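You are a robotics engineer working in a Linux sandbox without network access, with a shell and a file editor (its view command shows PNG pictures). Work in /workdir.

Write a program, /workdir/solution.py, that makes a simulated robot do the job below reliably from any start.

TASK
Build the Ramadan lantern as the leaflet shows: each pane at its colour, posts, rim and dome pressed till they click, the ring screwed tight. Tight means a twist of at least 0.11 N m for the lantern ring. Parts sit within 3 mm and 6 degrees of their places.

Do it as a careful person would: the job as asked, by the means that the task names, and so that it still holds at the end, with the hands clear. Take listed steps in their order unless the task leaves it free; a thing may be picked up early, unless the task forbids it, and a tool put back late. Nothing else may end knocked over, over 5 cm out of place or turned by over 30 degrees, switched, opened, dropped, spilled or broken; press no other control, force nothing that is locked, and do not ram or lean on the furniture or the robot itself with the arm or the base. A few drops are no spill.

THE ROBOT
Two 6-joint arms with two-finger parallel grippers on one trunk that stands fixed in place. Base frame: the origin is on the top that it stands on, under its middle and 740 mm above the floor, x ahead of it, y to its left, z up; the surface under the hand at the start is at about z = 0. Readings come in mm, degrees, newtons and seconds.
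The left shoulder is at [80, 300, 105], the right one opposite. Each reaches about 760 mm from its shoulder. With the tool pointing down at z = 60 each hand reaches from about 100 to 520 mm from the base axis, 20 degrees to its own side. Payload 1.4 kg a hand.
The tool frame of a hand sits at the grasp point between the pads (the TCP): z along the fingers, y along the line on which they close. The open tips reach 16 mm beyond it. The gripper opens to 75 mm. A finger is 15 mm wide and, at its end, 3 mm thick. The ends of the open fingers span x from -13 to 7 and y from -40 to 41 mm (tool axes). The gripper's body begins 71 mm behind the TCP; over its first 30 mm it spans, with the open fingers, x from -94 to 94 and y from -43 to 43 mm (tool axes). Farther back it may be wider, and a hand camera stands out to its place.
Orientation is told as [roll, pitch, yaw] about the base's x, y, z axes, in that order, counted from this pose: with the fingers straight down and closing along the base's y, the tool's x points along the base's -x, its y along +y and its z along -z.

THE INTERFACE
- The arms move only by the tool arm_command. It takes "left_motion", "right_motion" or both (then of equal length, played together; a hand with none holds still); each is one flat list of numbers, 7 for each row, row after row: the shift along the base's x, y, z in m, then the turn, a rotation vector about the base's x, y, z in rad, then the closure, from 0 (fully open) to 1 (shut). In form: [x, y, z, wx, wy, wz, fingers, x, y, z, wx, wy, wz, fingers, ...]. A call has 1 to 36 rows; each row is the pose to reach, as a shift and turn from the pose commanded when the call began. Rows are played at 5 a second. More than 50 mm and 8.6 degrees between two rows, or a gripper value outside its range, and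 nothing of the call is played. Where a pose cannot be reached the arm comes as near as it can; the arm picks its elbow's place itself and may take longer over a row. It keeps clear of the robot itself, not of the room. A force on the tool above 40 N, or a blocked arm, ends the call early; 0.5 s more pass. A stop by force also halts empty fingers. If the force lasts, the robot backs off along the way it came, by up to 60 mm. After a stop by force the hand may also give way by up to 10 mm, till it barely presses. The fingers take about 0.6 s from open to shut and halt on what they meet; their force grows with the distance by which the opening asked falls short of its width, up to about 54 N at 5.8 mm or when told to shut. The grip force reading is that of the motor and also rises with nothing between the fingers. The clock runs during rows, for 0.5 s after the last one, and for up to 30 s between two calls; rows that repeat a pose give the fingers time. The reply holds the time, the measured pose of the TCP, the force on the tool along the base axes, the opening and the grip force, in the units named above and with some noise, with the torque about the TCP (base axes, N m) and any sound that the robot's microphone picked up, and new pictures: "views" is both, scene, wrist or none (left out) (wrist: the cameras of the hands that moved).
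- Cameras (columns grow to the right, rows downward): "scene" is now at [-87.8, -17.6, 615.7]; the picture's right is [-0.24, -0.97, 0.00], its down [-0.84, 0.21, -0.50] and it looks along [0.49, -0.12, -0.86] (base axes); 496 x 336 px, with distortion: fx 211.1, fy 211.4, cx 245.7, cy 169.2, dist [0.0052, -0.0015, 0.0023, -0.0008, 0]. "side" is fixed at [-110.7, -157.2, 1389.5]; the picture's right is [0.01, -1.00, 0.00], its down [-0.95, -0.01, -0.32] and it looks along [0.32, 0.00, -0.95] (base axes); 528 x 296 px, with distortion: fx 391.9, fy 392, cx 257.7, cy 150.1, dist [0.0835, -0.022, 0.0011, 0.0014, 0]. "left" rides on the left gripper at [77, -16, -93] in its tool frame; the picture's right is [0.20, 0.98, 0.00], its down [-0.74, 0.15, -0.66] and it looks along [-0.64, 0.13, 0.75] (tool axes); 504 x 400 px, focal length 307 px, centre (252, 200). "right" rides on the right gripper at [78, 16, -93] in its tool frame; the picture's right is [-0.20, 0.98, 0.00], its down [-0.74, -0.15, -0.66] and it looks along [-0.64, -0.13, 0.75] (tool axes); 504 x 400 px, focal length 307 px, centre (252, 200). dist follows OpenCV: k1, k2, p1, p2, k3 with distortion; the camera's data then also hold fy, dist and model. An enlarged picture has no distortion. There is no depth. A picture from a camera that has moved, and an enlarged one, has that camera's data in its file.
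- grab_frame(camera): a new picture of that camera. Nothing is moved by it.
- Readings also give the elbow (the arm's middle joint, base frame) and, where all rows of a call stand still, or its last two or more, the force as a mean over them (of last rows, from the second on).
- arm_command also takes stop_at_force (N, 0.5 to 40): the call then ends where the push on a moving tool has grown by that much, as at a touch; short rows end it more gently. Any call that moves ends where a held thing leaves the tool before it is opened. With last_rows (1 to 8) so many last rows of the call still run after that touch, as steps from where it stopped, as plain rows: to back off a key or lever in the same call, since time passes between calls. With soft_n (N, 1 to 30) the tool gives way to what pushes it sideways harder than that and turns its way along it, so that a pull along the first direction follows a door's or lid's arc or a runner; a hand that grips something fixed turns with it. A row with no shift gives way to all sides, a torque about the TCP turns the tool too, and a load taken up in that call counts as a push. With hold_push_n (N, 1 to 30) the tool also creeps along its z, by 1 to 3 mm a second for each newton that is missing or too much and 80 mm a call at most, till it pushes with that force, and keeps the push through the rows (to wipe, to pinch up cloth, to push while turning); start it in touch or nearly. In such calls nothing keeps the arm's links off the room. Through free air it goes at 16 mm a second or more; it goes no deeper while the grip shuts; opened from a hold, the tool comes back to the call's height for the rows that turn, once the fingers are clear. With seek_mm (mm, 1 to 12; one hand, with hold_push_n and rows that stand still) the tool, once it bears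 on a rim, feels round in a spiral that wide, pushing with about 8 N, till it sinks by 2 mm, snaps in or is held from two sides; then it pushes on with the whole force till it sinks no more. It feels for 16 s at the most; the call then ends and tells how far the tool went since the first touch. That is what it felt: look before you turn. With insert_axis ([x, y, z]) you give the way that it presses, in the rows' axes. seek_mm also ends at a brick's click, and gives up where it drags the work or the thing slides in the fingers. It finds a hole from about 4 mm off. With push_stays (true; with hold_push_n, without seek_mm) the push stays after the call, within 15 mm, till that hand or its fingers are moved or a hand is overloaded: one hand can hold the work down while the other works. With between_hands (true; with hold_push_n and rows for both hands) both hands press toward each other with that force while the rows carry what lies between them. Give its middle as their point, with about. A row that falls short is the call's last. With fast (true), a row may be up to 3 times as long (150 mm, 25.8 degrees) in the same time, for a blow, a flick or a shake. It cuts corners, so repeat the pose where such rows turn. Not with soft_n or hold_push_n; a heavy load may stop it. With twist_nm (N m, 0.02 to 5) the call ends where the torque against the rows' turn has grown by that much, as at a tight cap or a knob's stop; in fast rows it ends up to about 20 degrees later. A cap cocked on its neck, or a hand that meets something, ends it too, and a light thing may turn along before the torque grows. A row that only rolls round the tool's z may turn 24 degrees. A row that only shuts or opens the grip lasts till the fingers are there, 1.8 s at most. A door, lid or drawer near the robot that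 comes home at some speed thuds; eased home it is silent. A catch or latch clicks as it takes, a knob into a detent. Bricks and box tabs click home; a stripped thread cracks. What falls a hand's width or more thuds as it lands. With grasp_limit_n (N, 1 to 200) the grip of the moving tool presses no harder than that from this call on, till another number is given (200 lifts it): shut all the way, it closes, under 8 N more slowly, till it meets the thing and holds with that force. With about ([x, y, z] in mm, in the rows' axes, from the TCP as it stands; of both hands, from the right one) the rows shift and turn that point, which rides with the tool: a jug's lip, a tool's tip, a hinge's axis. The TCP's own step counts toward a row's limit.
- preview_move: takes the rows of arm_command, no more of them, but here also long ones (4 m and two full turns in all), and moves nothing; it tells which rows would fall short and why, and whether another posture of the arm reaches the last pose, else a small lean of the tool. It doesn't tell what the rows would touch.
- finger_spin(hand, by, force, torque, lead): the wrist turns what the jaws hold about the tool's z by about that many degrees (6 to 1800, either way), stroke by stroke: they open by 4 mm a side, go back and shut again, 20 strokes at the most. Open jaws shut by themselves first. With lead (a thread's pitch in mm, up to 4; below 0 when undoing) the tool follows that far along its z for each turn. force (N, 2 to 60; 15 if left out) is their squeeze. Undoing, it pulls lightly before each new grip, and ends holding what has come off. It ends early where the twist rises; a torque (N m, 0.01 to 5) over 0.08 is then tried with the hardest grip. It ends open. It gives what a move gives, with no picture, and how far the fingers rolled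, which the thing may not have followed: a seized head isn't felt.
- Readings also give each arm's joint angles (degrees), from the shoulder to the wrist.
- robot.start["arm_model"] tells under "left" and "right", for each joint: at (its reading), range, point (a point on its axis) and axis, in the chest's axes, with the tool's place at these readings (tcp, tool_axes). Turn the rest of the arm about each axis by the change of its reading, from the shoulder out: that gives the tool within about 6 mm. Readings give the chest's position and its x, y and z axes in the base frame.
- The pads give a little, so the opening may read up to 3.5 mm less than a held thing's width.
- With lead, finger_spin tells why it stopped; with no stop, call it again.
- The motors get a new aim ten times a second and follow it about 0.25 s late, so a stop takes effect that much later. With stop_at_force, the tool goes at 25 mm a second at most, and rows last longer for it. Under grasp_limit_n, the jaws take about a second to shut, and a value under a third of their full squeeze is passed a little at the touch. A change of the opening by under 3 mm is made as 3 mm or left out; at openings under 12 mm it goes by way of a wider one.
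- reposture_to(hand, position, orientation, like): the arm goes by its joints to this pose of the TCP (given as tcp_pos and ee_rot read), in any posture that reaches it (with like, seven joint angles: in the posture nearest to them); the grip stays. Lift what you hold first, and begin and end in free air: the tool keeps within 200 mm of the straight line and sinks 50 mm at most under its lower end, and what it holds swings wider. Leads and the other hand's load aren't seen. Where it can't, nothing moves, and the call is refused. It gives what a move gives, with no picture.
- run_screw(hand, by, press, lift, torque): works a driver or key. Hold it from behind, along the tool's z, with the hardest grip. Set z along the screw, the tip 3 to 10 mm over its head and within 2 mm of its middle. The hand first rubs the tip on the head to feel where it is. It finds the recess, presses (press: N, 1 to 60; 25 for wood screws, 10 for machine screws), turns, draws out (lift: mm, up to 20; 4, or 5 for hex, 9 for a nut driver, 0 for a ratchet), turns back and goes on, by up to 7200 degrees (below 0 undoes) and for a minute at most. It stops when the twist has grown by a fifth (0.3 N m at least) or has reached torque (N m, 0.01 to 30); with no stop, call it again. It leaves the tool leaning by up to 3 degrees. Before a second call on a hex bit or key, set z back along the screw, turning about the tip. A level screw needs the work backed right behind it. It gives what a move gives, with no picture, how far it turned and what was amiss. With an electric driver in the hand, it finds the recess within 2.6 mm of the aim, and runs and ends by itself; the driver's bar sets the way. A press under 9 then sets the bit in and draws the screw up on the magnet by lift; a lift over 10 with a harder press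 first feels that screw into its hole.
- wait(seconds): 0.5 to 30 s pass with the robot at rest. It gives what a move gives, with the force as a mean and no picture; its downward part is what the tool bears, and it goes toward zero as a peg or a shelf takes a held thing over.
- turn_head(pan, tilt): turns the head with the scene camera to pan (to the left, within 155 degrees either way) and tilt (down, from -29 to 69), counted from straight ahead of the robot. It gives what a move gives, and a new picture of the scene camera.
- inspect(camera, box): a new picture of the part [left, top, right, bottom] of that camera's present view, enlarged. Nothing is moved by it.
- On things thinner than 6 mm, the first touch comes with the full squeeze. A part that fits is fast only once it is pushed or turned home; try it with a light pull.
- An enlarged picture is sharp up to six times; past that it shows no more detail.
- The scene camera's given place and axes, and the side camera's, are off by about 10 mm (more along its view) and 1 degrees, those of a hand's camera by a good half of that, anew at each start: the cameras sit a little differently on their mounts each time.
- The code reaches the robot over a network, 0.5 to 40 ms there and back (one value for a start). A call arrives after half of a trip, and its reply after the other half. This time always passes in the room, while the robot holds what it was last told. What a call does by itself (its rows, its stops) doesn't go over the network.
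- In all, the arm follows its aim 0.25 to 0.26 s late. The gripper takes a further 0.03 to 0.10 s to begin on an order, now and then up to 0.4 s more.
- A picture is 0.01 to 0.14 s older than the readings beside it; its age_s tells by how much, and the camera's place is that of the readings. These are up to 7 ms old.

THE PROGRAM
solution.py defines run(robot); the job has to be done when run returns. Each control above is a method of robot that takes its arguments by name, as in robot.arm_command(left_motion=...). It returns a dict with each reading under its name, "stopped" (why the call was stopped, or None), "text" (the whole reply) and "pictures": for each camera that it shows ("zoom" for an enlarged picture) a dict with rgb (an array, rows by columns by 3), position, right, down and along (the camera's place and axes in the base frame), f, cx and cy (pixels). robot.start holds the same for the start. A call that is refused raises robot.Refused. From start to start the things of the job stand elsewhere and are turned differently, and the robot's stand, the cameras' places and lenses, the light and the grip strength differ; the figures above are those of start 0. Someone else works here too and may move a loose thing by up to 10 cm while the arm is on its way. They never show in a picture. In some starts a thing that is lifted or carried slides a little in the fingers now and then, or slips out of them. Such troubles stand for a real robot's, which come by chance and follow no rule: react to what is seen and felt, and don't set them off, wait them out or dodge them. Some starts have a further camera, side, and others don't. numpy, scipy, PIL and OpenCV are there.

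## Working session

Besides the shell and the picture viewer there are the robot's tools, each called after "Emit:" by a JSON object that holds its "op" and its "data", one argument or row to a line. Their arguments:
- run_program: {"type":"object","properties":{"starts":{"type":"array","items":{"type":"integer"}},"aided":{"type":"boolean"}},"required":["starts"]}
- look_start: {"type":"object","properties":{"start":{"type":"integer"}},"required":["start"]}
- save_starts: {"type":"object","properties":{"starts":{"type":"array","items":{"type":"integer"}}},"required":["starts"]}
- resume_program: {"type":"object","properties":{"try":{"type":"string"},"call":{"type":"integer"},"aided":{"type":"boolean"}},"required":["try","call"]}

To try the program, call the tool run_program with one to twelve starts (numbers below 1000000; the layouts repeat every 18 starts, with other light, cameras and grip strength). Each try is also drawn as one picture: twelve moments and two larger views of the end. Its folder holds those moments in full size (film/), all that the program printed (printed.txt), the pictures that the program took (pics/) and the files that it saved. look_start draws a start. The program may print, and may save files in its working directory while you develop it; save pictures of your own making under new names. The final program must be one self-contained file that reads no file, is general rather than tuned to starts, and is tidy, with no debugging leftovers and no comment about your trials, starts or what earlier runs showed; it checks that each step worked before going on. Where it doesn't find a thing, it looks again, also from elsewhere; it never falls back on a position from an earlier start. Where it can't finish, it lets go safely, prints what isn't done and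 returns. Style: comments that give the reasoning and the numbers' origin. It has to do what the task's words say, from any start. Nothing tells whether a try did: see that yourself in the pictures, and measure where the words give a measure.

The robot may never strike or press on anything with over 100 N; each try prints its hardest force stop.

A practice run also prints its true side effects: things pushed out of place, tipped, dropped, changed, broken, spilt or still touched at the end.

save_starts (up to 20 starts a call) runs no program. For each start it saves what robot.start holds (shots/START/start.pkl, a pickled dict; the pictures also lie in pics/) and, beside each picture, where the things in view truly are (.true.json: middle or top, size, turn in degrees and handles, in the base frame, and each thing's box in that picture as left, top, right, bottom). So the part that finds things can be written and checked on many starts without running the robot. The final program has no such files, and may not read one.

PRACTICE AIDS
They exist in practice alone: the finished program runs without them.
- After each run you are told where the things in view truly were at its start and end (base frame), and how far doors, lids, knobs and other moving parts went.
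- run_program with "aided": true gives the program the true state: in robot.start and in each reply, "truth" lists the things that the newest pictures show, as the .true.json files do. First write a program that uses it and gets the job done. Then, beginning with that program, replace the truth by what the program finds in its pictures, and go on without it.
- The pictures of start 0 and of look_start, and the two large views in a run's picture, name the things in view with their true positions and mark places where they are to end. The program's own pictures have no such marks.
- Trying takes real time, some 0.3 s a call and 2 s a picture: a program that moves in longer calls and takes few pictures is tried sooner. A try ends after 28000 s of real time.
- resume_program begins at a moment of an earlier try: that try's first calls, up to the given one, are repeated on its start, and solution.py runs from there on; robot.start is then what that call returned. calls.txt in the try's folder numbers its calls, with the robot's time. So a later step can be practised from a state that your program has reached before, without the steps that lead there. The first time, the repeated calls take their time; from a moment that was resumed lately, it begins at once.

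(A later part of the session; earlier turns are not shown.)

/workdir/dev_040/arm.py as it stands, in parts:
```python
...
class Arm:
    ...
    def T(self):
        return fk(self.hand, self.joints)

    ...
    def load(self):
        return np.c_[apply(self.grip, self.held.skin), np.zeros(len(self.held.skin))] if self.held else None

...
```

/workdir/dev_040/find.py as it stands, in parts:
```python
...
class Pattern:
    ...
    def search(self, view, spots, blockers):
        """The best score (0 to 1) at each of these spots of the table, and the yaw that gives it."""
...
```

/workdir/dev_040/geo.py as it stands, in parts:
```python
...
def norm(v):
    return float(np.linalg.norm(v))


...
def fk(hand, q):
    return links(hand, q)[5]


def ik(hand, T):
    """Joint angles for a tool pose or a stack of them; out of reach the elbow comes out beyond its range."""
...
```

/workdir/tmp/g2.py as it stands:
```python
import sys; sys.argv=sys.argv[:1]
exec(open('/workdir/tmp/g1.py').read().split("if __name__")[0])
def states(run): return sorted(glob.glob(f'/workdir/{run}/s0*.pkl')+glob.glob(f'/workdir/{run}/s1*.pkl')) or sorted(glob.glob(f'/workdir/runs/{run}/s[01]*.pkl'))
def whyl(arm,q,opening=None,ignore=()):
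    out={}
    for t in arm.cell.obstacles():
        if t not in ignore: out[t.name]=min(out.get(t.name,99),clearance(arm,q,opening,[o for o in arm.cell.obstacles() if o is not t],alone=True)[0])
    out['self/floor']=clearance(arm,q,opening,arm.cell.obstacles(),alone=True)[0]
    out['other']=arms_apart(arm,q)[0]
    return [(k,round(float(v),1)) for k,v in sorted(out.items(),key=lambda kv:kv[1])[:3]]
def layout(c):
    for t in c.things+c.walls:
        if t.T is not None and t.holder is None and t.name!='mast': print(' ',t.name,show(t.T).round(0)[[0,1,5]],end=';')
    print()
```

```bash
cd /workdir; cat > tmp/seg.py <<'E'
import re,sys
run,name,idx=sys.argv[1],sys.argv[2],[int(x) for x in sys.argv[3].split(',')]; N=int(sys.argv[4]) if len(sys.argv)>4 else 60
segs=[s for s in re.split(r'(?m)^(?=c\d+ ===== set_part)',open(f'/workdir/runs/{run}/log.txt').read()) if re.match(r'c\d+ ===== set_part [\w ]*(%s)'%name,s)]
tr={}
for l in open(f'/workdir/runs/{run}/truth.txt'):
    c,r=l.split(' ',1); tr[int(c)]=r
import numpy as np
def rel(c,kind,guess):
    c=max(k for k in tr if k<=c); t=eval(tr[c]); b=[x for x in t if 'base' in x[0]]
    if not b: return ''
    b=b[0]; P=[np.array(x[1])-np.array(b[1]) for x in t if kind in x[0]]
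    if not P: return ''
    # nearest regular place
    best=None
    for p in P:
        if np.hypot(*p[:2])>90: continue
        R={'post':56.4,'pane':48.9}.get(kind,0); a0={'post':0,'pane':30}.get(kind,0); zs={'post':60,'pane':48,'candle':26,'rim':109,'crown':189}.get(kind,0)
        for k in range(6):
            a=np.radians(b[2]+a0+60*k); u=np.array([np.cos(a),np.sin(a)]); d=p[:2]-R*u
            if np.linalg.norm(d)<25:
                e=np.array([d@u,d@[-u[1],u[0]],p[2]-zs])
                if best is None or np.linalg.norm(e)>np.linalg.norm(best): best=e
    return '' if best is None else ' TRUE(rad,tan,z) %s'%best.round(1)
for i in idx:
    n=0
    for l in segs[i].split('\n'):
        if re.match(r'c\d+ +#|c\d+ (see scene|route|lantern|  far|held -?[1-9])',l) or not l: continue
        if ' held 0' in l: l=re.sub(r'held 0 \[.*?\] \[.*?\]','held',l)
        l=re.sub(r'#\d+@\d+','',l)[:135]
        if re.search(' (held|peck|rub|lowered|press) ',l): l+=rel(int(l.split()[0][1:]),name.split('|')[0],None)
        print(l); n+=1
        if n>=N: break
    print()
E
python3 tmp/seg.py 041_start65 post 1,6,7,8 48
```

```text
c429 ===== set_part post 0 589.10 
c434 grasp post 35.34 right [-1.5 0 107.5 180 20 180.] [25.1 29.5 70.5 60.2 2.2 5.5] 
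c437 see right post [459.3 -119.8 -1.4 -1.6 -4.3 31.] [-5.7 -8.4 -4 -1.8 -4.4 0.] 0.82 63 
c439 see right post [463.8 -116.5 -6.9 -0.8 -4.9 31.] [5.1 0.6 -5.9 0.7 -0.7 -0.1] 0.94 89 
c443 at grasp [-0.18 -0.88 0.1 0.11 0.18 0.19] 
c444 closed 0.00 40.50 
c446 TROUBLE post the fingers missed the post take:1536 < grab:1572 < fetch:2030 < set_post:2063 < set_part:2320 < guarded:2437 

c610 ===== set_part post 0 798.00 
c615 grasp post 35.33 left [-1.5 0 107.5 180 20 180.] [-32.8 38.1 59.1 63.4 0.5 4.] 
c617 see left post [456.1 50.6 -0.8 -0.8 2.4 -28.9] [-3.9 8.3 6.3 0 1.8 0.] 0.86 112 
c619 see left post [455.7 49.1 0.2 -1.4 1.3 -28.9] [0.31 -1.55 1 -0.63 -1.11 -0.04] 0.94 108 
c623 at grasp [6.3 6.9 6.7 -0.1 3.2 -0.6] 
c624 closed 0.00 45.70 
c625   TEXT ["left hand out of reach, approached as far as the arm can: row 1 (row 1: the arm can't take that pose from this posture; s
c626 TROUBLE post the fingers missed the post take:1536 < grab:1572 < fetch:2030 < set_post:2063 < set_part:2320 < guarded:2437 

c626 ===== set_part post 1 817.50 
c629 see left post rack [457.4 -51.4 -1.6 -0.1 0.2 0.7] [0 7.1 9.7 0.3 -0.7 -0.4] 0.93 254 
c631 see left post [457.5 49.3 1.5 0.2 0 0.7] [1.34 0.66 -1.67 0.34 -0.16 0.] 1.00 75 
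c636 grasp post 35.36 left [-1.5 0 107.5 180 20 180.] [-32.5 36.9 59.1 64.1 1.3 3.] 
c638 see left post [455.9 49.8 0.6 0.1 0.3 -29.3] [-1.62 -0.27 -0.91 -0.09 0.18 -0.] 1.00 95 
c640 see left post [456.1 49 0.9 0 0.8 -29.3] [0.54 -0.66 0.26 -0.08 0.49 -0.] 1.00 87 
c644 at grasp [-4.1 0 -1.7 0 -0.6 -0.] 
c645 closed 2.80 58.60 
c646 lifted 2.80 
c648 watch 0 114 [0.43 0.15 -0.89] 1.32 1.00 
c650 held 0.97 118 rel [-38.9 -58.1 60.7 0.1 3.2 60.]  TRUE(rad,tan,z) [10. -6. 31.]
c653 held 0.87 99 rel [-29.2 -47 55.4 0.3 -0.3 59.9]  TRUE(rad,tan,z) [-0.5 -2.1 26. ]
c655 hover 14.51 [5.1 0.1 15.8 -0.3 -1.2 0.3] 
c657 held 0.89 71 rel [-26 -44.9 56.6 -0.6 -1.2 60.2]  TRUE(rad,tan,z) [-3.6 -1.4 27. ]
c659 hover 16.20 [3.7 0.8 15.3 0.3 -1 -0.1] 
c661 held 0.93 90 rel [-28.1 -45.9 55.6 0.3 -0.2 60.]  TRUE(rad,tan,z) [-2.7 -1.9 27. ]
c663 hover 14.93 [3.9 0.8 17.4 -0.1 -1.4 0.3] 
c664 peck [0 0.] -9.70 [5.7 -0.7 10.1 0.3 -0.7 -0.3] [0.3 -0.2 0.3]  TRUE(rad,tan,z) [-4.4 -0.9 19. ]
c665 rub 1.60 -9.87 [5.5 -0.2 9.3 0.2 -0.7 -0.3] [-0.2 -1.3 0.]  TRUE(rad,tan,z) [-4.4 -0.9 18. ]
c666 rub 3.20 -10.67 [6 -0.8 10.9 0.1 -0.9 -0.3] [0.2 -1 0.1]  TRUE(rad,tan,z) [-4.4 -0.9 20. ]
c670 held 0.85 45 rel [-26.6 -44.8 56.2 0.2 -0.5 59.7]  TRUE(rad,tan,z) [-4.4 -0.9 27. ]
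c672 hover 15.80 [5.8 -0.2 16.8 0 -1.6 0.] 
c674 held 0.75 48 rel [-25 -43.5 58 0.1 -1.7 60.]  TRUE(rad,tan,z) [-5.3 -0.4 29. ]
c676 hover 18.06 [7.7 1.2 17.5 0 -1.7 0.] 
c678 held 0.86 72 rel [-26.5 -41.8 58.3 0 -1.7 60.1]  TRUE(rad,tan,z) [-5.5 -2.6 30. ]
c680 hover 18.75 [6.2 0.8 15.4 -0.1 -1.3 0.3] 
c681 peck [0 0.] -13.26 [5.2 0.1 13 -0.1 -1.4 -0.4] [0.2 -0.3 1.2]  TRUE(rad,tan,z) [-3.6 -1.4 22. ]
c682 rub 1.60 -12.15 [6.4 -0.5 11.9 -0.1 -1.4 -0.4] [-0.1 -0.8 0.2]  TRUE(rad,tan,z) [-4.4 -0.9 21. ]
c683 rub 3.20 -12.93 [4.7 -0.2 13.3 -0.1 -1.4 -0.1] [-0.5 -0.5 -0.4]  TRUE(rad,tan,z) [-3.6 -1.4 22. ]
c687 held 0.78 54 rel [-22.9 -44.3 57.1 -0.1 -1.6 59.9]  TRUE(rad,tan,z) [-5.1  1.9 29. ]
c689 hover 16.96 [6.5 1.2 18.3 0.1 -1.8 -0.] 
c691 held 0.83 45 rel [-24.9 -42.6 59.4 0.4 -1.7 59.9]  TRUE(rad,tan,z) [-5.3 -0.4 31. ]
c693 hover 19.43 [5.5 0.2 17.1 -0 -1.7 0.2] 
c695 held 0.82 56 rel [-24.3 -43.1 58.2 0.2 -1.9 60.2]  TRUE(rad,tan,z) [-5.3 -0.4 29. ]
c697 hover 18.18 [6.3 -0.3 16.1 0.1 -1.3 -0.1] 
c698 peck [2.5 0.] -13.05 [7.1 -1.7 13.4 -0 -1.5 0.2] [0.2 -0.9 0.7]  TRUE(rad,tan,z) [-5.6  1.  22. ]
c699 rub 1.60 -12.50 [6.9 0.1 12.3 0.1 -1.4 0.1] [0.3 -0.2 -0.3]  TRUE(rad,tan,z) [-5.8 -1.2 21. ]
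c700 rub 3.20 -12.03 [7.4 -1.3 12.4 -0 -1.5 0.2] [0.6 -0.9 0.]  TRUE(rad,tan,z) [-5.3 -0.4 21. ]
c704 held 0.81 66 rel [-26.5 -40.4 56.7 -0 -1.4 59.8]  TRUE(rad,tan,z) [-7.4 -3.8 28. ]
c706 hover 17.16 [7.5 0.1 14.9 -0.1 -1.5 -0.] 
c708 held 0.80 65 rel [-26.7 -40.1 55.9 -0 -1.6 60.]  TRUE(rad,tan,z) [-7.4 -3.8 27. ]
c710 hover 16.49 [7.8 0.1 17.2 0.1 -1.6 0.] 
c712 held 0.79 54 rel [-25.7 -40.7 58.2 0.1 -1.4 60.]  TRUE(rad,tan,z) [-7.7 -2.4 29. ]
c714 hover 18.60 [7 -0.2 14.9 0.1 -1.3 -0.4] 
c715 peck [-1.2 2.2] -14.29 [8.4 2.8 14.3 0.2 -1.5 0.4] [0.8 -1.5 0.4]  TRUE(rad,tan,z) [-6.8 -2.9 23. ]
c716 rub 1.60 -11.17 [5.8 1 11 0.3 -1 -0.1] [-0.2 -1.2 -0.3]  TRUE(rad,tan,z) [-5.  -1.7 20. ]
c717 rub 3.20 -11.82 [9.1 2.3 12.1 0.2 -1.6 0.2] [-0.1 -1.7 0.2]  TRUE(rad,tan,z) [-8.2 -3.3 21. ]
c721 held 0.71 58 rel [-25.5 -46.4 57.4 -0.2 -2.2 60.]  TRUE(rad,tan,z) [-1.7 -0.2 28. ]

c735 ===== set_part post 2 1001.70 
c743 watch 0 124 [0.42 0.14 -0.89] 1.31 1.00 
c745 held 0.92 115 rel [-34.6 -59.1 60.6 0 -0.7 60.1]  TRUE(rad,tan,z) [11.7 -1.2 32. ]
c748 held 0.72 29 rel [-25.8 -43.4 48.2 0 -1.2 60.1]  TRUE(rad,tan,z) [-5.8 -1.2 20. ]
c750 held 0.55 67 rel [-31.3 -52.9 48.1 0.2 6.1 60.1]  TRUE(rad,tan,z) [-5.8 -1.2 20. ]
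c752 hover 8.73 [0.4 -0.1 2.9 0.1 -0.3 -0.3] 
c754 held 0.51 66 rel [-28.6 -48.3 43.4 -0.2 -0.7 59.5]  TRUE(rad,tan,z) [-5.  -1.7 16. ]
c756 hover 11.78 [2.8 -0.1 2.2 0 -0.4 0.2] 
c758 held 0.76 77 rel [-27.9 -46.3 43.1 0.3 -0.2 60.5]  TRUE(rad,tan,z) [-2.2 -1.1 14. ]
c760 hover 3.46 [2.3 -1 3.2 0.1 -0.5 -0.3] 
c761 peck [0 0.] 0.39 [2.6 0.9 -0.4 -0.1 -0.9 0.4] [0.2 -0.1 -0.4]  TRUE(rad,tan,z) [-1.9 -2.4 10. ]
c762 rub 1.60 1.14 [1.95 1.11 -1.08 -0.17 -0.76 0.23] [-0.3 -1.1 -0.2]  TRUE(rad,tan,z) [-1. -3.  9.]
c763 rub 3.20 1.21 [1.74 0.61 -1.19 -0.16 -0.67 0.33] [0 -0.5 -0.1]  TRUE(rad,tan,z) [-0.5 -2.1  9. ]
c767 held 0.65 71 rel [-27.8 -46.4 45.7 0.4 -0.1 59.9]  TRUE(rad,tan,z) [-3.1 -0.5 18. ]
c769 hover 5.32 [2.3 0 2.8 0 -0.6 -0.2] 
c771 held 0.74 79 rel [-27.7 -46.9 43.2 0 -0.5 59.8]  TRUE(rad,tan,z) [-2.2 -1.1 15. ]
c773 hover 3.01 [1.7 0.5 1.8 0.08 -0.38 0.23] 
c775 held 0.67 72 rel [-29.1 -46.6 43 0.3 -0.3 60.3]  TRUE(rad,tan,z) [-1.3 -1.6 15. ]
c777 hover 3.54 [3.1 -0 2.6 0.1 -0.6 0.1] 
c778 peck [0 0.] 1.00 [1.49 -0.12 -0.99 0.08 -0.48 -0.06] [0.4 -0.7 0.5]  TRUE(rad,tan,z) [-0.8 -0.7  9. ]
c779 rub 1.60 1.52 [2.1 -1.1 -1.5 0.1 -0.4 -0.2] [-0.1 -0.1 -0.7]  TRUE(rad,tan,z) [-1.7 -0.2  8. ]
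c780 rub 3.20 1.18 [2.4 -1.2 -1.2 -0 -0.5 -0.2] [0.5 -1.4 0.4]  TRUE(rad,tan,z) [-0.8 -0.7  9. ]
c784 held 0.89 57 rel [-24.9 -48.7 42.9 -0.2 -0 59.8]  TRUE(rad,tan,z) [-2.   1.2 16. ]
c786 hover 2.06 [1.19 0.71 1.06 0.02 -0.23 0.1] 
c787 peck [2.5 0.] 2.83 [1.5 -2.3 -2.9 -0.2 -0.2 0.] [0.5 -1.4 0.6]  TRUE(rad,tan,z) [-1.2  0.7  8. ]
c788 press 4 False [-1 -2.5 -1.2 -0.2 0.2 -0.] [0.7 0.5 2.7] 3.10  TRUE(rad,tan,z) [-0.4 -1.   0. ]
c789 press 12 False [0.2 -2.8 -0.5 -0.1 -0 -0.1] [1.3 -0.1 9.] 3.10  TRUE(rad,tan,z) [-0.4 -1.   0. ]
c791 held 0.63 58 rel [-28.8 -51.8 28.5 -0 0.3 59.8]  TRUE(rad,tan,z) [-0.4 -1.   0. ]
c792   TEXT ['heard: snap'] 
c792 press 18 True [1.5 -0.9 -1.6 0.4 -2.3 -0.4] [2 -1.5 12.9] 3.10  TRUE(rad,tan,z) [-0.4 -1.   0. ]
c794 held 0.86 67 rel [-27.3 -46.9 28.2 0.5 -2.5 59.8]  TRUE(rad,tan,z) [-0.4 -1.   0. ]
c799 held 0.71 82 rel [-27.4 -46.6 30.5 0.3 -1.2 59.2]  TRUE(rad,tan,z) [-0.8 -0.7  0. ]
c799 LEFT post [2.3 0.5 0.1 0.3 -1.2 -0.8] 0.71 82 
```

```bash
cd /workdir; grep -A12 "^c619 see" runs/041_start65/log.txt | cut -c1-420 | head -9; grep "^6[12][0-9] " runs/041_start65/joints.txt | cut -d' ' -f1-7; for s in 56 62 64 65 66 67 68; do grep "calibrated" runs/041_start$s/log.txt | grep -v TROUB | tail -1 | cut -c1-260; done; grep -n "^62[0-6] " runs/041_start65/calls.txt | cut -c1-200
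```

```text
c619 see left post [455.7 49.1 0.2 -1.4 1.3 -28.9] [0.31 -1.55 1 -0.63 -1.11 -0.04] 0.94 108 #292@619
c623 at grasp [6.3 6.9 6.7 -0.1 3.2 -0.6] 
c624 closed 0.00 45.70 
c625   TEXT ["left hand out of reach, approached as far as the arm can: row 1 (row 1: the arm can't take that pose from this posture; short by 0.0 mm and 3.0 degrees)"] 
c626 TROUBLE post the fingers missed the post take:1536 < grab:1572 < fetch:2030 < set_post:2063 < set_part:2320 < guarded:2437 
c626 ===== set_part post 1 817.50 
c629 see left post rack [457.4 -51.4 -1.6 -0.1 0.2 0.7] [0 7.1 9.7 0.3 -0.7 -0.4] 0.93 254 #293@629
c631 see left post [457.5 49.3 1.5 0.2 0 0.7] [1.34 0.66 -1.67 0.34 -0.16 0.] 1.00 75 #294@631
c632 see scene base [230.8 28.6 -2.1 -0.3 -0.2 -118.5] [3.4 -0.3 1.2 0.6 -0.1 0.] 0.84 352 #295@632
616 -38.0 33.5 56.8 65.3 5.4 7.8
618 -33.0 38.1 55.1 67.2 2.0 3.9
620 -32.7 37.6 56.3 65.5 0.5 3.4
621 -32.6 37.2 56.9 65.0 0.4 3.3
622 -32.5 36.9 57.5 64.5 -0.0 3.3
623 -32.5 35.6 59.9 62.5 -0.2 3.2
624 -32.4 35.7 59.8 62.5 -0.1 3.3
625 -32.4 35.5 59.9 62.2 -0.2 3.3
626 -32.7 32.1 61.9 61.5 -0.2 3.3
627 -32.4 32.1 61.7 61.5 -0.2 3.2
628 -42.4 26.1 68.4 62.9 -2.2 -7.7
c146 calibrated [2.4 1.1 2.4 2.1 7.4 3.8 5.1 4.4 4.6 3.7 5.9 4 3.5 2.6 1.5 2.3 4.5 4.5 4.9 3.5 4 11.1 5.9] [7.7 -7.2 9.7 0.6 0.1 -0.6] [1.6 -0.5 -0.1 1.6 -0.9 2.2] [0.17 -0.6 -0.3 -1.04 1.16 -0.86] 
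c106 calibrated [2.1 2.2 2 3.3 2 5 3.3 4.8 2.7 4.9 4.9 4.9 6.4 2.1 2.1 2.7 4.4 5.7 2.1 8.4 5.5 5.8] [-8.6 4.3 7 0.2 0.5 -0.1] [-0.81 -0.45 -0.64 -1.21 1.3 -0.81] [-1.19 0.11 -0.58 -0.13 0.92 -0.47] 
c153 calibrated [3.1 1.4 1.7 5.5 13.3 12.6 6.8 5.1 3.8 4.8 6.7 4.2 4.9 3.2 1.8 1.8 7.2 16.1 6.3 3.6 5.5 9.9 8.5] [-3 -6.7 -2.2 1.8 -0.3 0.8] [1.4 0.8 -0.1 2.8 -1.7 -6.2] [-0.4 0.3 -0.5 1.2 0.9 2.6] 
c120 calibrated [1.1 2.5 2.2 5.1 3.6 5.9 5.3 4.9 4.1 3.3 2.3 4.6 6.4 1.1 2.2 4.2 4.2 4.8 3.5 6.6 9 16.7] [3.8 4.1 -6 0.3 -0.1 -0.3] [1.49 0.79 -1.04 1.4 -0.16 -0.06] [0.34 0.41 -0.72 -1.7 0.09 1.11] 
c105 calibrated [1.8 7.4 5.8 5.9 6.6 4.2 10 5.4 3.2 3.9 6.1 5.6 1.8 2.1 7.3 11.6 18.3 6.7 4.3 7.9 8.5 5.7] [-10 -5.4 -6.3 -0.3 -0.6 0.4] [1 -0.4 0.4 0.6 -1.6 3.8] [-1.3 -0.2 -0.5 0.8 2.2 -3.4] 
c144 calibrated [1.3 3.1 4.4 3.1 5.8 5.1 5.4 3.1 5.8 6.1 5.3 2.2 6.2 1 2.5 3.7 16 1.8 3.4 7.9 13.9 6.8] [-3.5 0.5 0.6 0.9 1.2 -0.3] [0.64 0.69 -0.82 0.2 1.14 -1.95] [-1.4 0.2 -0.3 -1.1 2.8 3.9] 
c119 calibrated [1.4 2.4 3.8 3.9 4.4 1.9 5.3 5.4 5.6 6 10 6.6 5.8 1.9 1.8 1.8 3.4 4.7 3.5 9.6 8.7 5.] [-7.9 -1 6 0.5 1.9 2.1] [-1.9 0.4 -1 -1.9 -1.1 -2.9] [-2.7 -0 -0.1 3.3 0.5 2.3] 
620:620 808.2 s arm_command
621:621 809.6 s arm_command
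622:622 810.9 s arm_command
623:623 812.9 s arm_command
624:624 813.6 s arm_command
625:625 815.0 s arm_command
626:626 817.5 s arm_command
```

```bash
cd /workdir; cat > tmp/g6.py <<'E'
exec(open('/workdir/tmp/g2.py').read())
def dump(run,hand,a,b,every=1):
  for f in sorted(glob.glob(f'runs/{run}/[ms]0*.pkl'),key=lambda f:os.path.basename(f)[1:5])[::every]:
    c=int(os.path.basename(f)[1:5])
    if a<=c<=b:
        s=pickle.load(open(f,'rb'))['arms'][hand]; T=fk(hand,s['q'])
        print(c,'q',s['q'].round(0),'lead',(ik(hand,s['aim'])-s['q']).round(1),'sag',s['sag'].round(1),'free',s['free_sag'].round(1),'dxyz',(s['aim'][:3,3]-T[:3,3]).round(0))
if __name__=='__main__':
  dump('041_start65','left',150,420,6); dump('041_start65','left',600,660);dump('041_start65','left',730,760)
E
python3 tmp/g6.py; grep -h "out of reach" runs/041_start*/log.txt | cut -c1-260
```

```text
188 q [-50.  13.  83.  72. -24. -67.] lead [ 0.3 -0.  -0.   0.2 -0.1 -0.5] sag [ 0.  -0.5  0.5 -0.3  0.4 -0.2] free [ 0.1 -0.1  0.1  0.1 -0.1 -0.2] dxyz [1. 1. 0.]
229 q [-67.  15.  80.  75.  18.  65.] lead [-0.2  0.8 -1.   0.6  0.4  0.3] sag [ 0.2  0.3 -0.5  0.1  0.  -0.1] free [ 0.1 -0.1 -0.3  0.1 -0.2 -0.1] dxyz [ 1. -2.  0.]
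278 q [-67.   8.  93.  62.   2.   9.] lead [ 0.3  0.9 -1.1  0.6 -0.5  0.4] sag [-0.   0.4 -0.6  0.2 -0.1  0. ] free [ 0.2  0.2 -0.1 -0.4 -0.1 -0. ] dxyz [ 1. -2.  0.]
322 q [-58.  -5. 103.  70.  16.  56.] lead [-0.3 -0.2 -0.5  0.3  0.4  0.6] sag [-0.   0.1  0.1 -0.2  0.1  0.2] free [-0.2  0.1 -0.2 -0.1  0.5  0.3] dxyz [ 0. -1.  3.]
363 q [-66.  -0. 102.  69. -10. -53.] lead [ 0.4 -0.5  0.6 -0.  -0.4 -0.6] sag [ 0.2 -0.   0.1  0.2  0.  -0.2] free [-0.2  0.2 -0.4 -0.1  0.3 -0.2] dxyz [ 0.  3. -0.]
413 q [-65.  -9. 118.  20.  16.  13.] lead [ 0.1 -0.3  0.1 -1.1 -0.3 -0.3] sag [-0.1  0.1 -0.4 -0.7 -0.  -0.1] free [-0.1  0.1 -0.4 -0.7 -0.  -0.1] dxyz [ 1. -2.  4.]
607 q [  7. -45. 124.  86. -40. -55.] lead [-7.5 -0.  -0.8 -2.2  5.   6.5] sag [-4.9  0.4 -1.5  0.3  5.2  3.4] free [-4.9  0.4 -1.5  0.3  5.2  3.4] dxyz [-2. -3. -0.]
610 q [  8. -45. 124.  86. -40. -56.] lead [-7.8 -0.1 -0.8 -2.3  5.   6.8] sag [-4.9  0.4 -1.5  0.3  5.2  3.4] free [-4.9  0.4 -1.5  0.3  5.2  3.4] dxyz [-2. -3.  0.]
631 q [-37.  21.  79.  55.   5.  -5.] lead [ -0.5   6.6 -11.5  10.8   2.2   0.8] sag [ -0.7   7.  -10.5   9.3   1.7   0.3] free [ -0.7   7.  -10.5   9.3   1.7   0.3] dxyz [2. 1. 5.]
648 q [-57. -10. 103.  69.  -1.  -2.] lead [-0.8  5.6 -5.4  5.6  2.2  0.5] sag [ -1.1   7.  -10.5   9.3   1.8   0.1] free [ -1.1   7.  -10.5   9.3   1.8   0.1] dxyz [3. 0. 0.]
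651 q [-59. -12. 106.  64.  -1.  -1.] lead [-1.3  6.  -6.2  5.8  1.9  0.6] sag [-1.   6.5 -9.7  8.5  1.4  0.2] free [ -1.1   7.  -10.5   9.3   1.8   0.1] dxyz [ 1. -3.  2.]
655 q [-58. -13. 106.  64.  -1.  -1.] lead [-0.7  5.7 -5.8  5.9  1.3 -0.6] sag [-1.   6.2 -9.7  8.5  1.7 -0.3] free [ -1.1   7.  -10.5   9.3   1.8   0.1] dxyz [ 2. -0.  1.]
659 q [-59. -13. 106.  64.  -0.  -1.] lead [-0.7  6.8 -5.9  5.7  2.   0.4] sag [-0.8  6.3 -9.7  8.5  1.6  0. ] free [ -1.1   7.  -10.5   9.3   1.8   0.1] dxyz [ 4. -2. -3.]
736 q [-58. -10.  94.  73.  -1.  -1.] lead [-0.7  6.9 -7.5  7.6  1.1 -0.4] sag [-1.   6.4 -9.7  8.5  1.5 -0.1] free [ -1.1   7.  -10.5   9.3   1.8   0.1] dxyz [ 1. -1.  1.]
743 q [-59. -15. 107.  66.  -0.  -1.] lead [-0.7  5.7 -5.2  5.4  1.6  0.1] sag [-1.   6.2 -7.5  6.3  1.2 -0.2] free [-1.   6.2 -7.5  6.3  1.2 -0.2] dxyz [ 2. -0. -0.]
746 q [-59. -12. 108.  62.  -0.  -1.] lead [-1.2  6.9 -5.6  5.8  1.7  0.1] sag [-1.   6.4 -6.7  6.3  1.3 -0.3] free [-1.   6.2 -7.5  6.3  1.2 -0.2] dxyz [ 0. -2. -5.]
748 q [-59. -12. 108.  62.  -0.  -1.] lead [-1.3  7.  -5.8  5.8  1.6  0.1] sag [-1.   6.4 -6.7  6.3  1.3 -0.3] free [-1.   6.2 -7.5  6.3  1.2 -0.2] dxyz [ 0. -3. -5.]
752 q [-59. -20. 116.  55.  -0.  -1.] lead [-1.5  6.1 -5.8  6.6  2.   0. ] sag [-1.2  6.6 -6.7  6.2  1.5  0. ] free [-1.   6.2 -7.5  6.3  1.2 -0.2] dxyz [-2.  1. -1.]
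756 q [-59. -13. 110.  61.  -0.  -0.] lead [-0.5  5.7 -5.7  7.   1.   0.1] sag [-0.8  6.2 -6.7  6.6  1.3 -0.2] free [-1.   6.2 -7.5  6.3  1.2 -0.2] dxyz [-1.  4.  0.]
c424   TEXT ["left hand out of reach, approached as far as the arm can: row 1 (row 1: the arm can't take that pose from this posture; short by 0.0 mm and 3.0 degrees)"] 
c425   TEXT ["left hand out of reach, approached as far as the arm can: row 1 (row 1: the arm can't take that pose from this posture; short by 0.0 mm and 4.0 degrees)"] 
c625   TEXT ["left hand out of reach, approached as far as the arm can: row 1 (row 1: the arm can't take that pose from this posture; short by 0.0 mm and 3.0 degrees)"] 
c103   TEXT ["right hand out of reach, approached as far as the arm can: row 20 (row 20: the arm would meet the robot's body; short by 7.0 mm and 0.0 degrees)"] 
c833   TEXT ['right hand out of reach, approached as far as the arm can: row 2 (row 2: joint 4 at its end (1 is at the shoulder); short by 4.0 mm and 2.0 degrees)'] 
c833 TROUBLE ring the right arm fell short: out of reach follow:955 < relax:922 < set_ring:2160 < set_part:2320 < guarded:2437 
```

```bash
cd /workdir; grep "^c4\(1[89]\|2[0-8]\) " runs/041_start65/log.txt | grep -v "^c[0-9]* *#\|lantern\|far" | cut -c1-150; grep "^4[12][0-9] " runs/041_start65/joints.txt | cut -d' ' -f1-7,14; ls runs/041_start65 | grep -v "^v\|^m0\|^s0\|^m1"; grep -h "out of reach" runs/0[0-3]*/log.txt | grep "can't take" | cut -c1-220 | head
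```

```text
c420 held 0 [0.13 0.02 -0.21] [0.01 0.06 -0.01] 0.96 99 rel [29.1 48.5 41.6 0.2 0.1 74.6] 
c421 hover 1.17 [-0.31 -0.63 -0.17 -0.09 -0.15 0.05] 
c422 peck [0 0.] 2.90 [1.3 -0.1 -2.4 -0.2 -0.3 0.2] [0.4 0.3 1.7] 
c423   TEXT ['heard: snap'] 
c423 press 4 True [2.9 -2.5 1.6 -0.6 -0.4 -0.2] [-1.8 1.8 9.3] 3.10 
410 -49.3 39.2 61.6 28.9 4.2 3.5 3.1
411 -49.4 39.3 61.5 29.0 4.3 3.6 3.1
412 -63.6 -8.0 117.7 22.3 15.7 13.4 3.1
413 -63.7 -7.9 117.7 22.3 15.5 13.5 3.1
417 -64.4 -12.0 121.7 21.4 15.6 13.0 3.1
421 -63.7 -12.4 122.5 20.7 16.0 13.6 3.1
422 -63.9 -12.0 123.7 19.1 15.9 13.5 3.1
423 -63.8 -11.8 124.5 18.3 15.2 13.3 3.1
424 -63.6 -11.9 124.4 17.7 15.1 13.3 3.1
425 -63.6 -11.8 124.3 17.9 15.1 13.3 11.9
426 -65.0 -17.0 122.7 20.6 16.5 14.1 11.9
calls.txt
film
film.png
joints.txt
log.txt
pics
printed.txt
prof.txt
solution.py
truth.txt
c455   TEXT ["right hand out of reach, approached as far as the arm can: row 7 (row 7: the arm can't take that pose from this posture; short by 7.0 mm and 2.0 degrees)", 'stops so far: 1'] 
```

```bash
cd /workdir && wc -l dev/*.py && cat dev/arm.py
```

```text
   181 dev/arm.py
    69 dev/body.py
   201 dev/cell.py
    92 dev/dbg.py
    32 dev/dv.py
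   229 dev/find.py
   163 dev/geo.py
    65 dev/kin.py
    10 dev/main.py
    55 dev/makers.py
    73 dev/parts.py
   176 dev/room.py
   349 dev/see.py
   235 dev/sim.py
   360 dev/skills.py
   567 dev/steps.py
    29 dev/t1.py
    40 dev/t10.py
    47 dev/t11.py
    16 dev/t12.py
    20 dev/t13.py
    18 dev/t14.py
    10 dev/t15.py
    15 dev/t16.py
    29 dev/t17.py
    25 dev/t18.py
    30 dev/t19.py
    33 dev/t2.py
    16 dev/t20.py
    14 dev/t21.py
    27 dev/t22.py
    19 dev/t3.py
    44 dev/t4.py
    24 dev/t5.py
    11 dev/t6.py
    26 dev/t7.py
    13 dev/t8.py
    28 dev/t9.py
    24 dev/tcom.py
    52 dev/x0.py
    34 dev/x1.py
  3501 total
# ---------------------------------------------------------------- driving a soft arm
# Both figures were read off the arm: the stiffness from how far it trails under a known push, the
# friction from how far a command has to reverse before a joint follows.

STIFFNESS = np.array([80.0, 80, 80, 10, 10, 10])        # N m per rad
FRICTION = np.array([0.3, 0.5, 0.55, 0.45, 0.42, 0.35])     # degrees
# What is wrong with an arm's readings, as first guess and spread: each joint's offset and play
# (degrees), its flex (degrees per N m), and the camera's seat (mm, degrees).
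ERRORS = np.r_[[0.0] * 6, [0.13] * 6, [0, 0.07, 0.03, 0.4, 0.6, 0], [0.0] * 6]
SPREAD = np.r_[[1.5] * 3, [3.0] * 3, [0.08] * 6, [0.01, 0.04, 0.04, 0.2, 0.2, 0.2], [6.0] * 3, [1.0] * 3]
MASSES = ((1, 1.2, (0, 0, 170)), (2, 0.9, (-50, 0, 140)), (3, 0.45, (0, 0, 60)), (5, 0.9, (-35, 0, -110)))


def torques(hand, q, link, point, force):
    """The torque (N m) at each joint from a force (N) on a point of this link."""
    frames = links(hand, q)
    at = frames[link] @ np.r_[point, 1.0]
    return np.stack([np.sum(f[..., :3, axis] * np.cross(at[..., :3] - f[..., :3, 3], force), -1) * (j <= link)
                     for j, (f, axis) in enumerate(zip(frames[:5] + frames[4:5], (2, 1, 1, 1, 0, 2)))], -1) / 1000


def weight_torques(hand, q):
    return sum(torques(hand, q, link, point, -9.81 * mass * Z) for link, mass, point in MASSES)


def misreading(errors, lag, load):
    """True minus read joint angles; lag (-1 to 1) tells to which side each joint's play is taken up."""
    return errors[:6] - errors[6:12] * lag + errors[12:18] * load


def camera_pose(pic):
    return pose(Rot.from_matrix(np.array([pic['right'], pic['down'], pic['along']]).T).as_matrix(), pic['position'])


class Arm:
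    """One arm. All poses and joint angles that go in or come out are true ones, not readings."""

    def __init__(self, cell, hand):
        self.cell, self.hand, self.other = cell, hand, None
        self.errors, self.slack = ERRORS.copy(), 20.0
        self.lag, self.side, self.sag, self.free_sag = np.zeros((4, 6))
        self.closure, self.push, self.shoulder = 0.0, np.zeros(6), np.array([60, 300 * SIDE[hand], 0])
        self.held = self.grip = self.held_width = None      # what it holds, the pose of that in the tool, the opening
        self.balked = np.zeros((0, 6))      # postures beyond which it would not go
        self.take(cell.robot.start)
        self.aim = fk(hand, self.q)
        self.mount = inv(self.aim) @ camera_pose(cell.robot.start['pictures'][hand])

    def take(self, reply):
        roll, pitch, yaw = reply[self.hand + '_ee_rot']
        self.q = ik(self.hand, shifted(*reply[self.hand + '_tcp_pos']) @ rz(yaw) @ ry(pitch) @ rx(roll) @ DOWN)
        self.width = float(reply[self.hand + '_width'])
        self.force, self.torque = (np.array(reply.get(self.hand + key, np.zeros(3)), float) for key in ('_contact_force', '_ft_torque'))

    @property
    def joints(self):
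        return self.q + misreading(self.errors, self.lag, weight_torques(self.hand, self.q) - self.push)

    @property
    def T(self):
        return fk(self.hand, self.joints)

    def camera(self, joints, errors=None):
        return fk(self.hand, joints) @ self.mount @ small((self.errors if errors is None else errors)[18:])

    def margin(self, joints):
        return margin(joints - self.errors[:6])

    def hold(self, thing, grip):
        self.held, self.grip, self.held_width = thing, grip, self.width

    def load(self):
        return np.c_[apply(self.grip, self.held.skin), np.zeros(len(self.held.skin))] if self.held else None

    def balls(self, joints):
        centres, radii = arm_balls(self.hand, joints, self.width, self.load())
        return centres[0], radii + self.slack

    def torques(self, wrench, point=(0, 0, 0)):
        """The joint torques that put this force (N) and moment (N m), in base axes, on a point of the tool."""
        force, moment = np.asarray(wrench[:3], float), np.asarray(wrench[3:], float)
        moment = moment + np.cross(self.T[:3, :3] @ point, force) / 1000
        return np.r_[force / 1000, moment] @ jacobian(self.hand, self.joints)

    def wrench(self, point=(0, 0, 0)):
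        """The force and moment that the joints' springs now put on a point of the tool, beyond their friction."""
        lead = ik(self.hand, self.aim) - self.q - self.sag - FRICTION * self.side
        return np.linalg.solve(np.array([self.torques(w, point) for w in np.eye(6)]).T, np.radians(lead) * STIFFNESS)

    def relax(self, rows=4, push=np.zeros(6)):
        """Take the push off, or down to this one, where the tool stands."""
        self.follow([self.joints] * rows, push=np.linspace(self.push, push, rows + 1)[1:], touching=True)

    def follow(self, path, push=0.0, rest=2, touching=False, leeway=0.8, **options):
        """Play a path of postures, one to a row.

        The command runs ahead of each joint by its friction and by the sag that was last seen in free air.
        push holds joint torques to exert, for all rows or for each: it is asked for as a lead on the springs."""
        path = np.atleast_2d(path)
        push = np.broadcast_to(push, path.shape)
        sides = [self.side]
        for step in np.diff(np.vstack([self.joints, path]), axis=0):
            sides.append(np.clip(sides[-1] + step / 0.08, -1, 1))
        sides = np.array(sides[1:])
        reads = path - misreading(self.errors, sides, weight_torques(self.hand, path) - push)
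        orders = reads + FRICTION * sides + self.sag + np.degrees(push / STIFFNESS)
        orders = np.clip(orders, LIMITS[:, 0] + 0.5, LIMITS[:, 1] - 0.5)
        rows = [ik(self.hand, self.aim)]
        for order in orders:
            parts = int(stride(self.hand, np.array([rows[-1], order]))[0] / 40) + 1
            rows += list(np.linspace(rows[-1], order, parts + 1)[1:])
        rows = fk(self.hand, np.array(rows[1:] + rows[-1:] * rest))
        before = self.q
        for batch in np.array_split(rows, math.ceil(len(rows) / 36)):
            motion = [float(x) for T in batch for x in
                      (*(T[:3, 3] - self.aim[:3, 3]) / 1000, *turn_between(self.aim, T), self.closure)]
            reply = self.cell.call('arm_command', **{self.hand + '_motion': motion}, **options)
            self.aim = batch[-1]
            if reply['stopped'] or 'out of reach' in reply['text']:
                # The command has been cut back to somewhere unknown. The force reading tells how far it leads.
                lead = np.degrees(self.torques(-np.r_[self.force, self.torque]) / STIFFNESS) * (not reply['stopped'])
                self.aim, self.push = fk(self.hand, self.q + lead), np.zeros(6)
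                if not reply['stopped'] or 'blocked' in reply['stopped'] and not touching:
                    self.balked = np.vstack([self.balked, self.joints])
                raise Stopped('the %s arm fell short: %s' % (self.hand, reply['stopped'] or 'out of reach'))
        # The motors went along the plan, bent so that it ends where they were read; the play trails them.
        went = reads + (self.q - reads[-1]) * np.linspace(0, 1, len(reads) + 1)[1:, None]
        for step in np.diff(np.vstack([before, went]), axis=0):
            self.lag = np.clip(self.lag + step / np.maximum(self.errors[6:12], 0.03), -1, 1)
        self.side, self.push = sides[-1], push[-1]
        if not touching:
            self.sag = np.clip(orders[-1] - self.q - FRICTION * self.side, self.free_sag - leeway, self.free_sag + leeway)

    def travel(self, goal, parking=False):
        """Go to a posture or pose by a free way, slowly where it is tight and at the way's corners."""
        goal = goal if goal.ndim == 1 else ik(self.hand, goal)
        if self.margin(goal) < 0:
            raise Trouble('the %s arm cannot reach its goal' % self.hand)
        if arms_apart(self, np.linspace(self.joints, goal, 8)[1:]).min() < 25 and not parking:
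            self.other.park()
        way, path = route(self, goal), []
        for a, b in zip(way, way[1:]):
            postures, along = leg(self.hand, a, b, 6.0)
            speed = np.minimum(0.6 * clearance(self, postures), 0.7 * np.minimum(along, along[-1] - along))
            rows = np.r_[0, np.cumsum(np.diff(along) / np.clip(speed[1:] + 5, 6, 36))]
            share = np.interp(np.linspace(0, rows[-1], int(rows[-1]) + 2)[1:], rows, np.linspace(0, 1, len(rows)))
            path += list(a + share[:, None] * (b - a))
        self.follow(path, leeway=3.0)
        self.free_sag = self.sag

    def park(self):
        if np.abs(self.joints - PARKED).max() > 6:
            self.travel(PARKED, parking=True)

    def line(self, *goals, step=5.0, push=0.0, **options):
        """Move the tool straight from pose to pose, so many mm to a row, while the push changes evenly."""
        poses = [self.T]
        for goal in goals:
            start = poses[-1]
            shift, spin = goal[:3, 3] - start[:3, 3], turn_between(start, goal)
            n = int(max(norm(shift), 100 * norm(spin)) / step) + 1
            poses += [pose(turn(spin * k / n) @ start[:3, :3], start[:3, 3] + shift * k / n) for k in range(1, n + 1)]
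        path = ik(self.hand, np.array(poses[1:]))
        if self.margin(path).min() < -2:
            raise Trouble('the %s arm cannot follow a straight line there' % self.hand)
        self.follow(path, np.linspace(self.push, np.broadcast_to(push, 6), len(path) + 1)[1:], **options)

    def settle(self, goal, point=(0, 0, 0), within=0.8, tries=3):
        """Correct in free air until this point of the tool is where the goal pose has it."""
        for _ in range(tries):
            if norm(apply(self.T, point) - apply(goal, point)) < within:
                break
            self.line(goal)

    def fingers(self, opening, **options):
        """Set the opening (mm; 0 is the full squeeze) while the arm's command stays as it is."""
        self.closure = float(np.clip(1 - opening / FULL_OPENING, 0, 1))
        motion = [0.0] * 6 + [self.closure]
        self.cell.call('arm_command', **{self.hand + '_motion': motion}, **options)     # the row waits for the fingers
```

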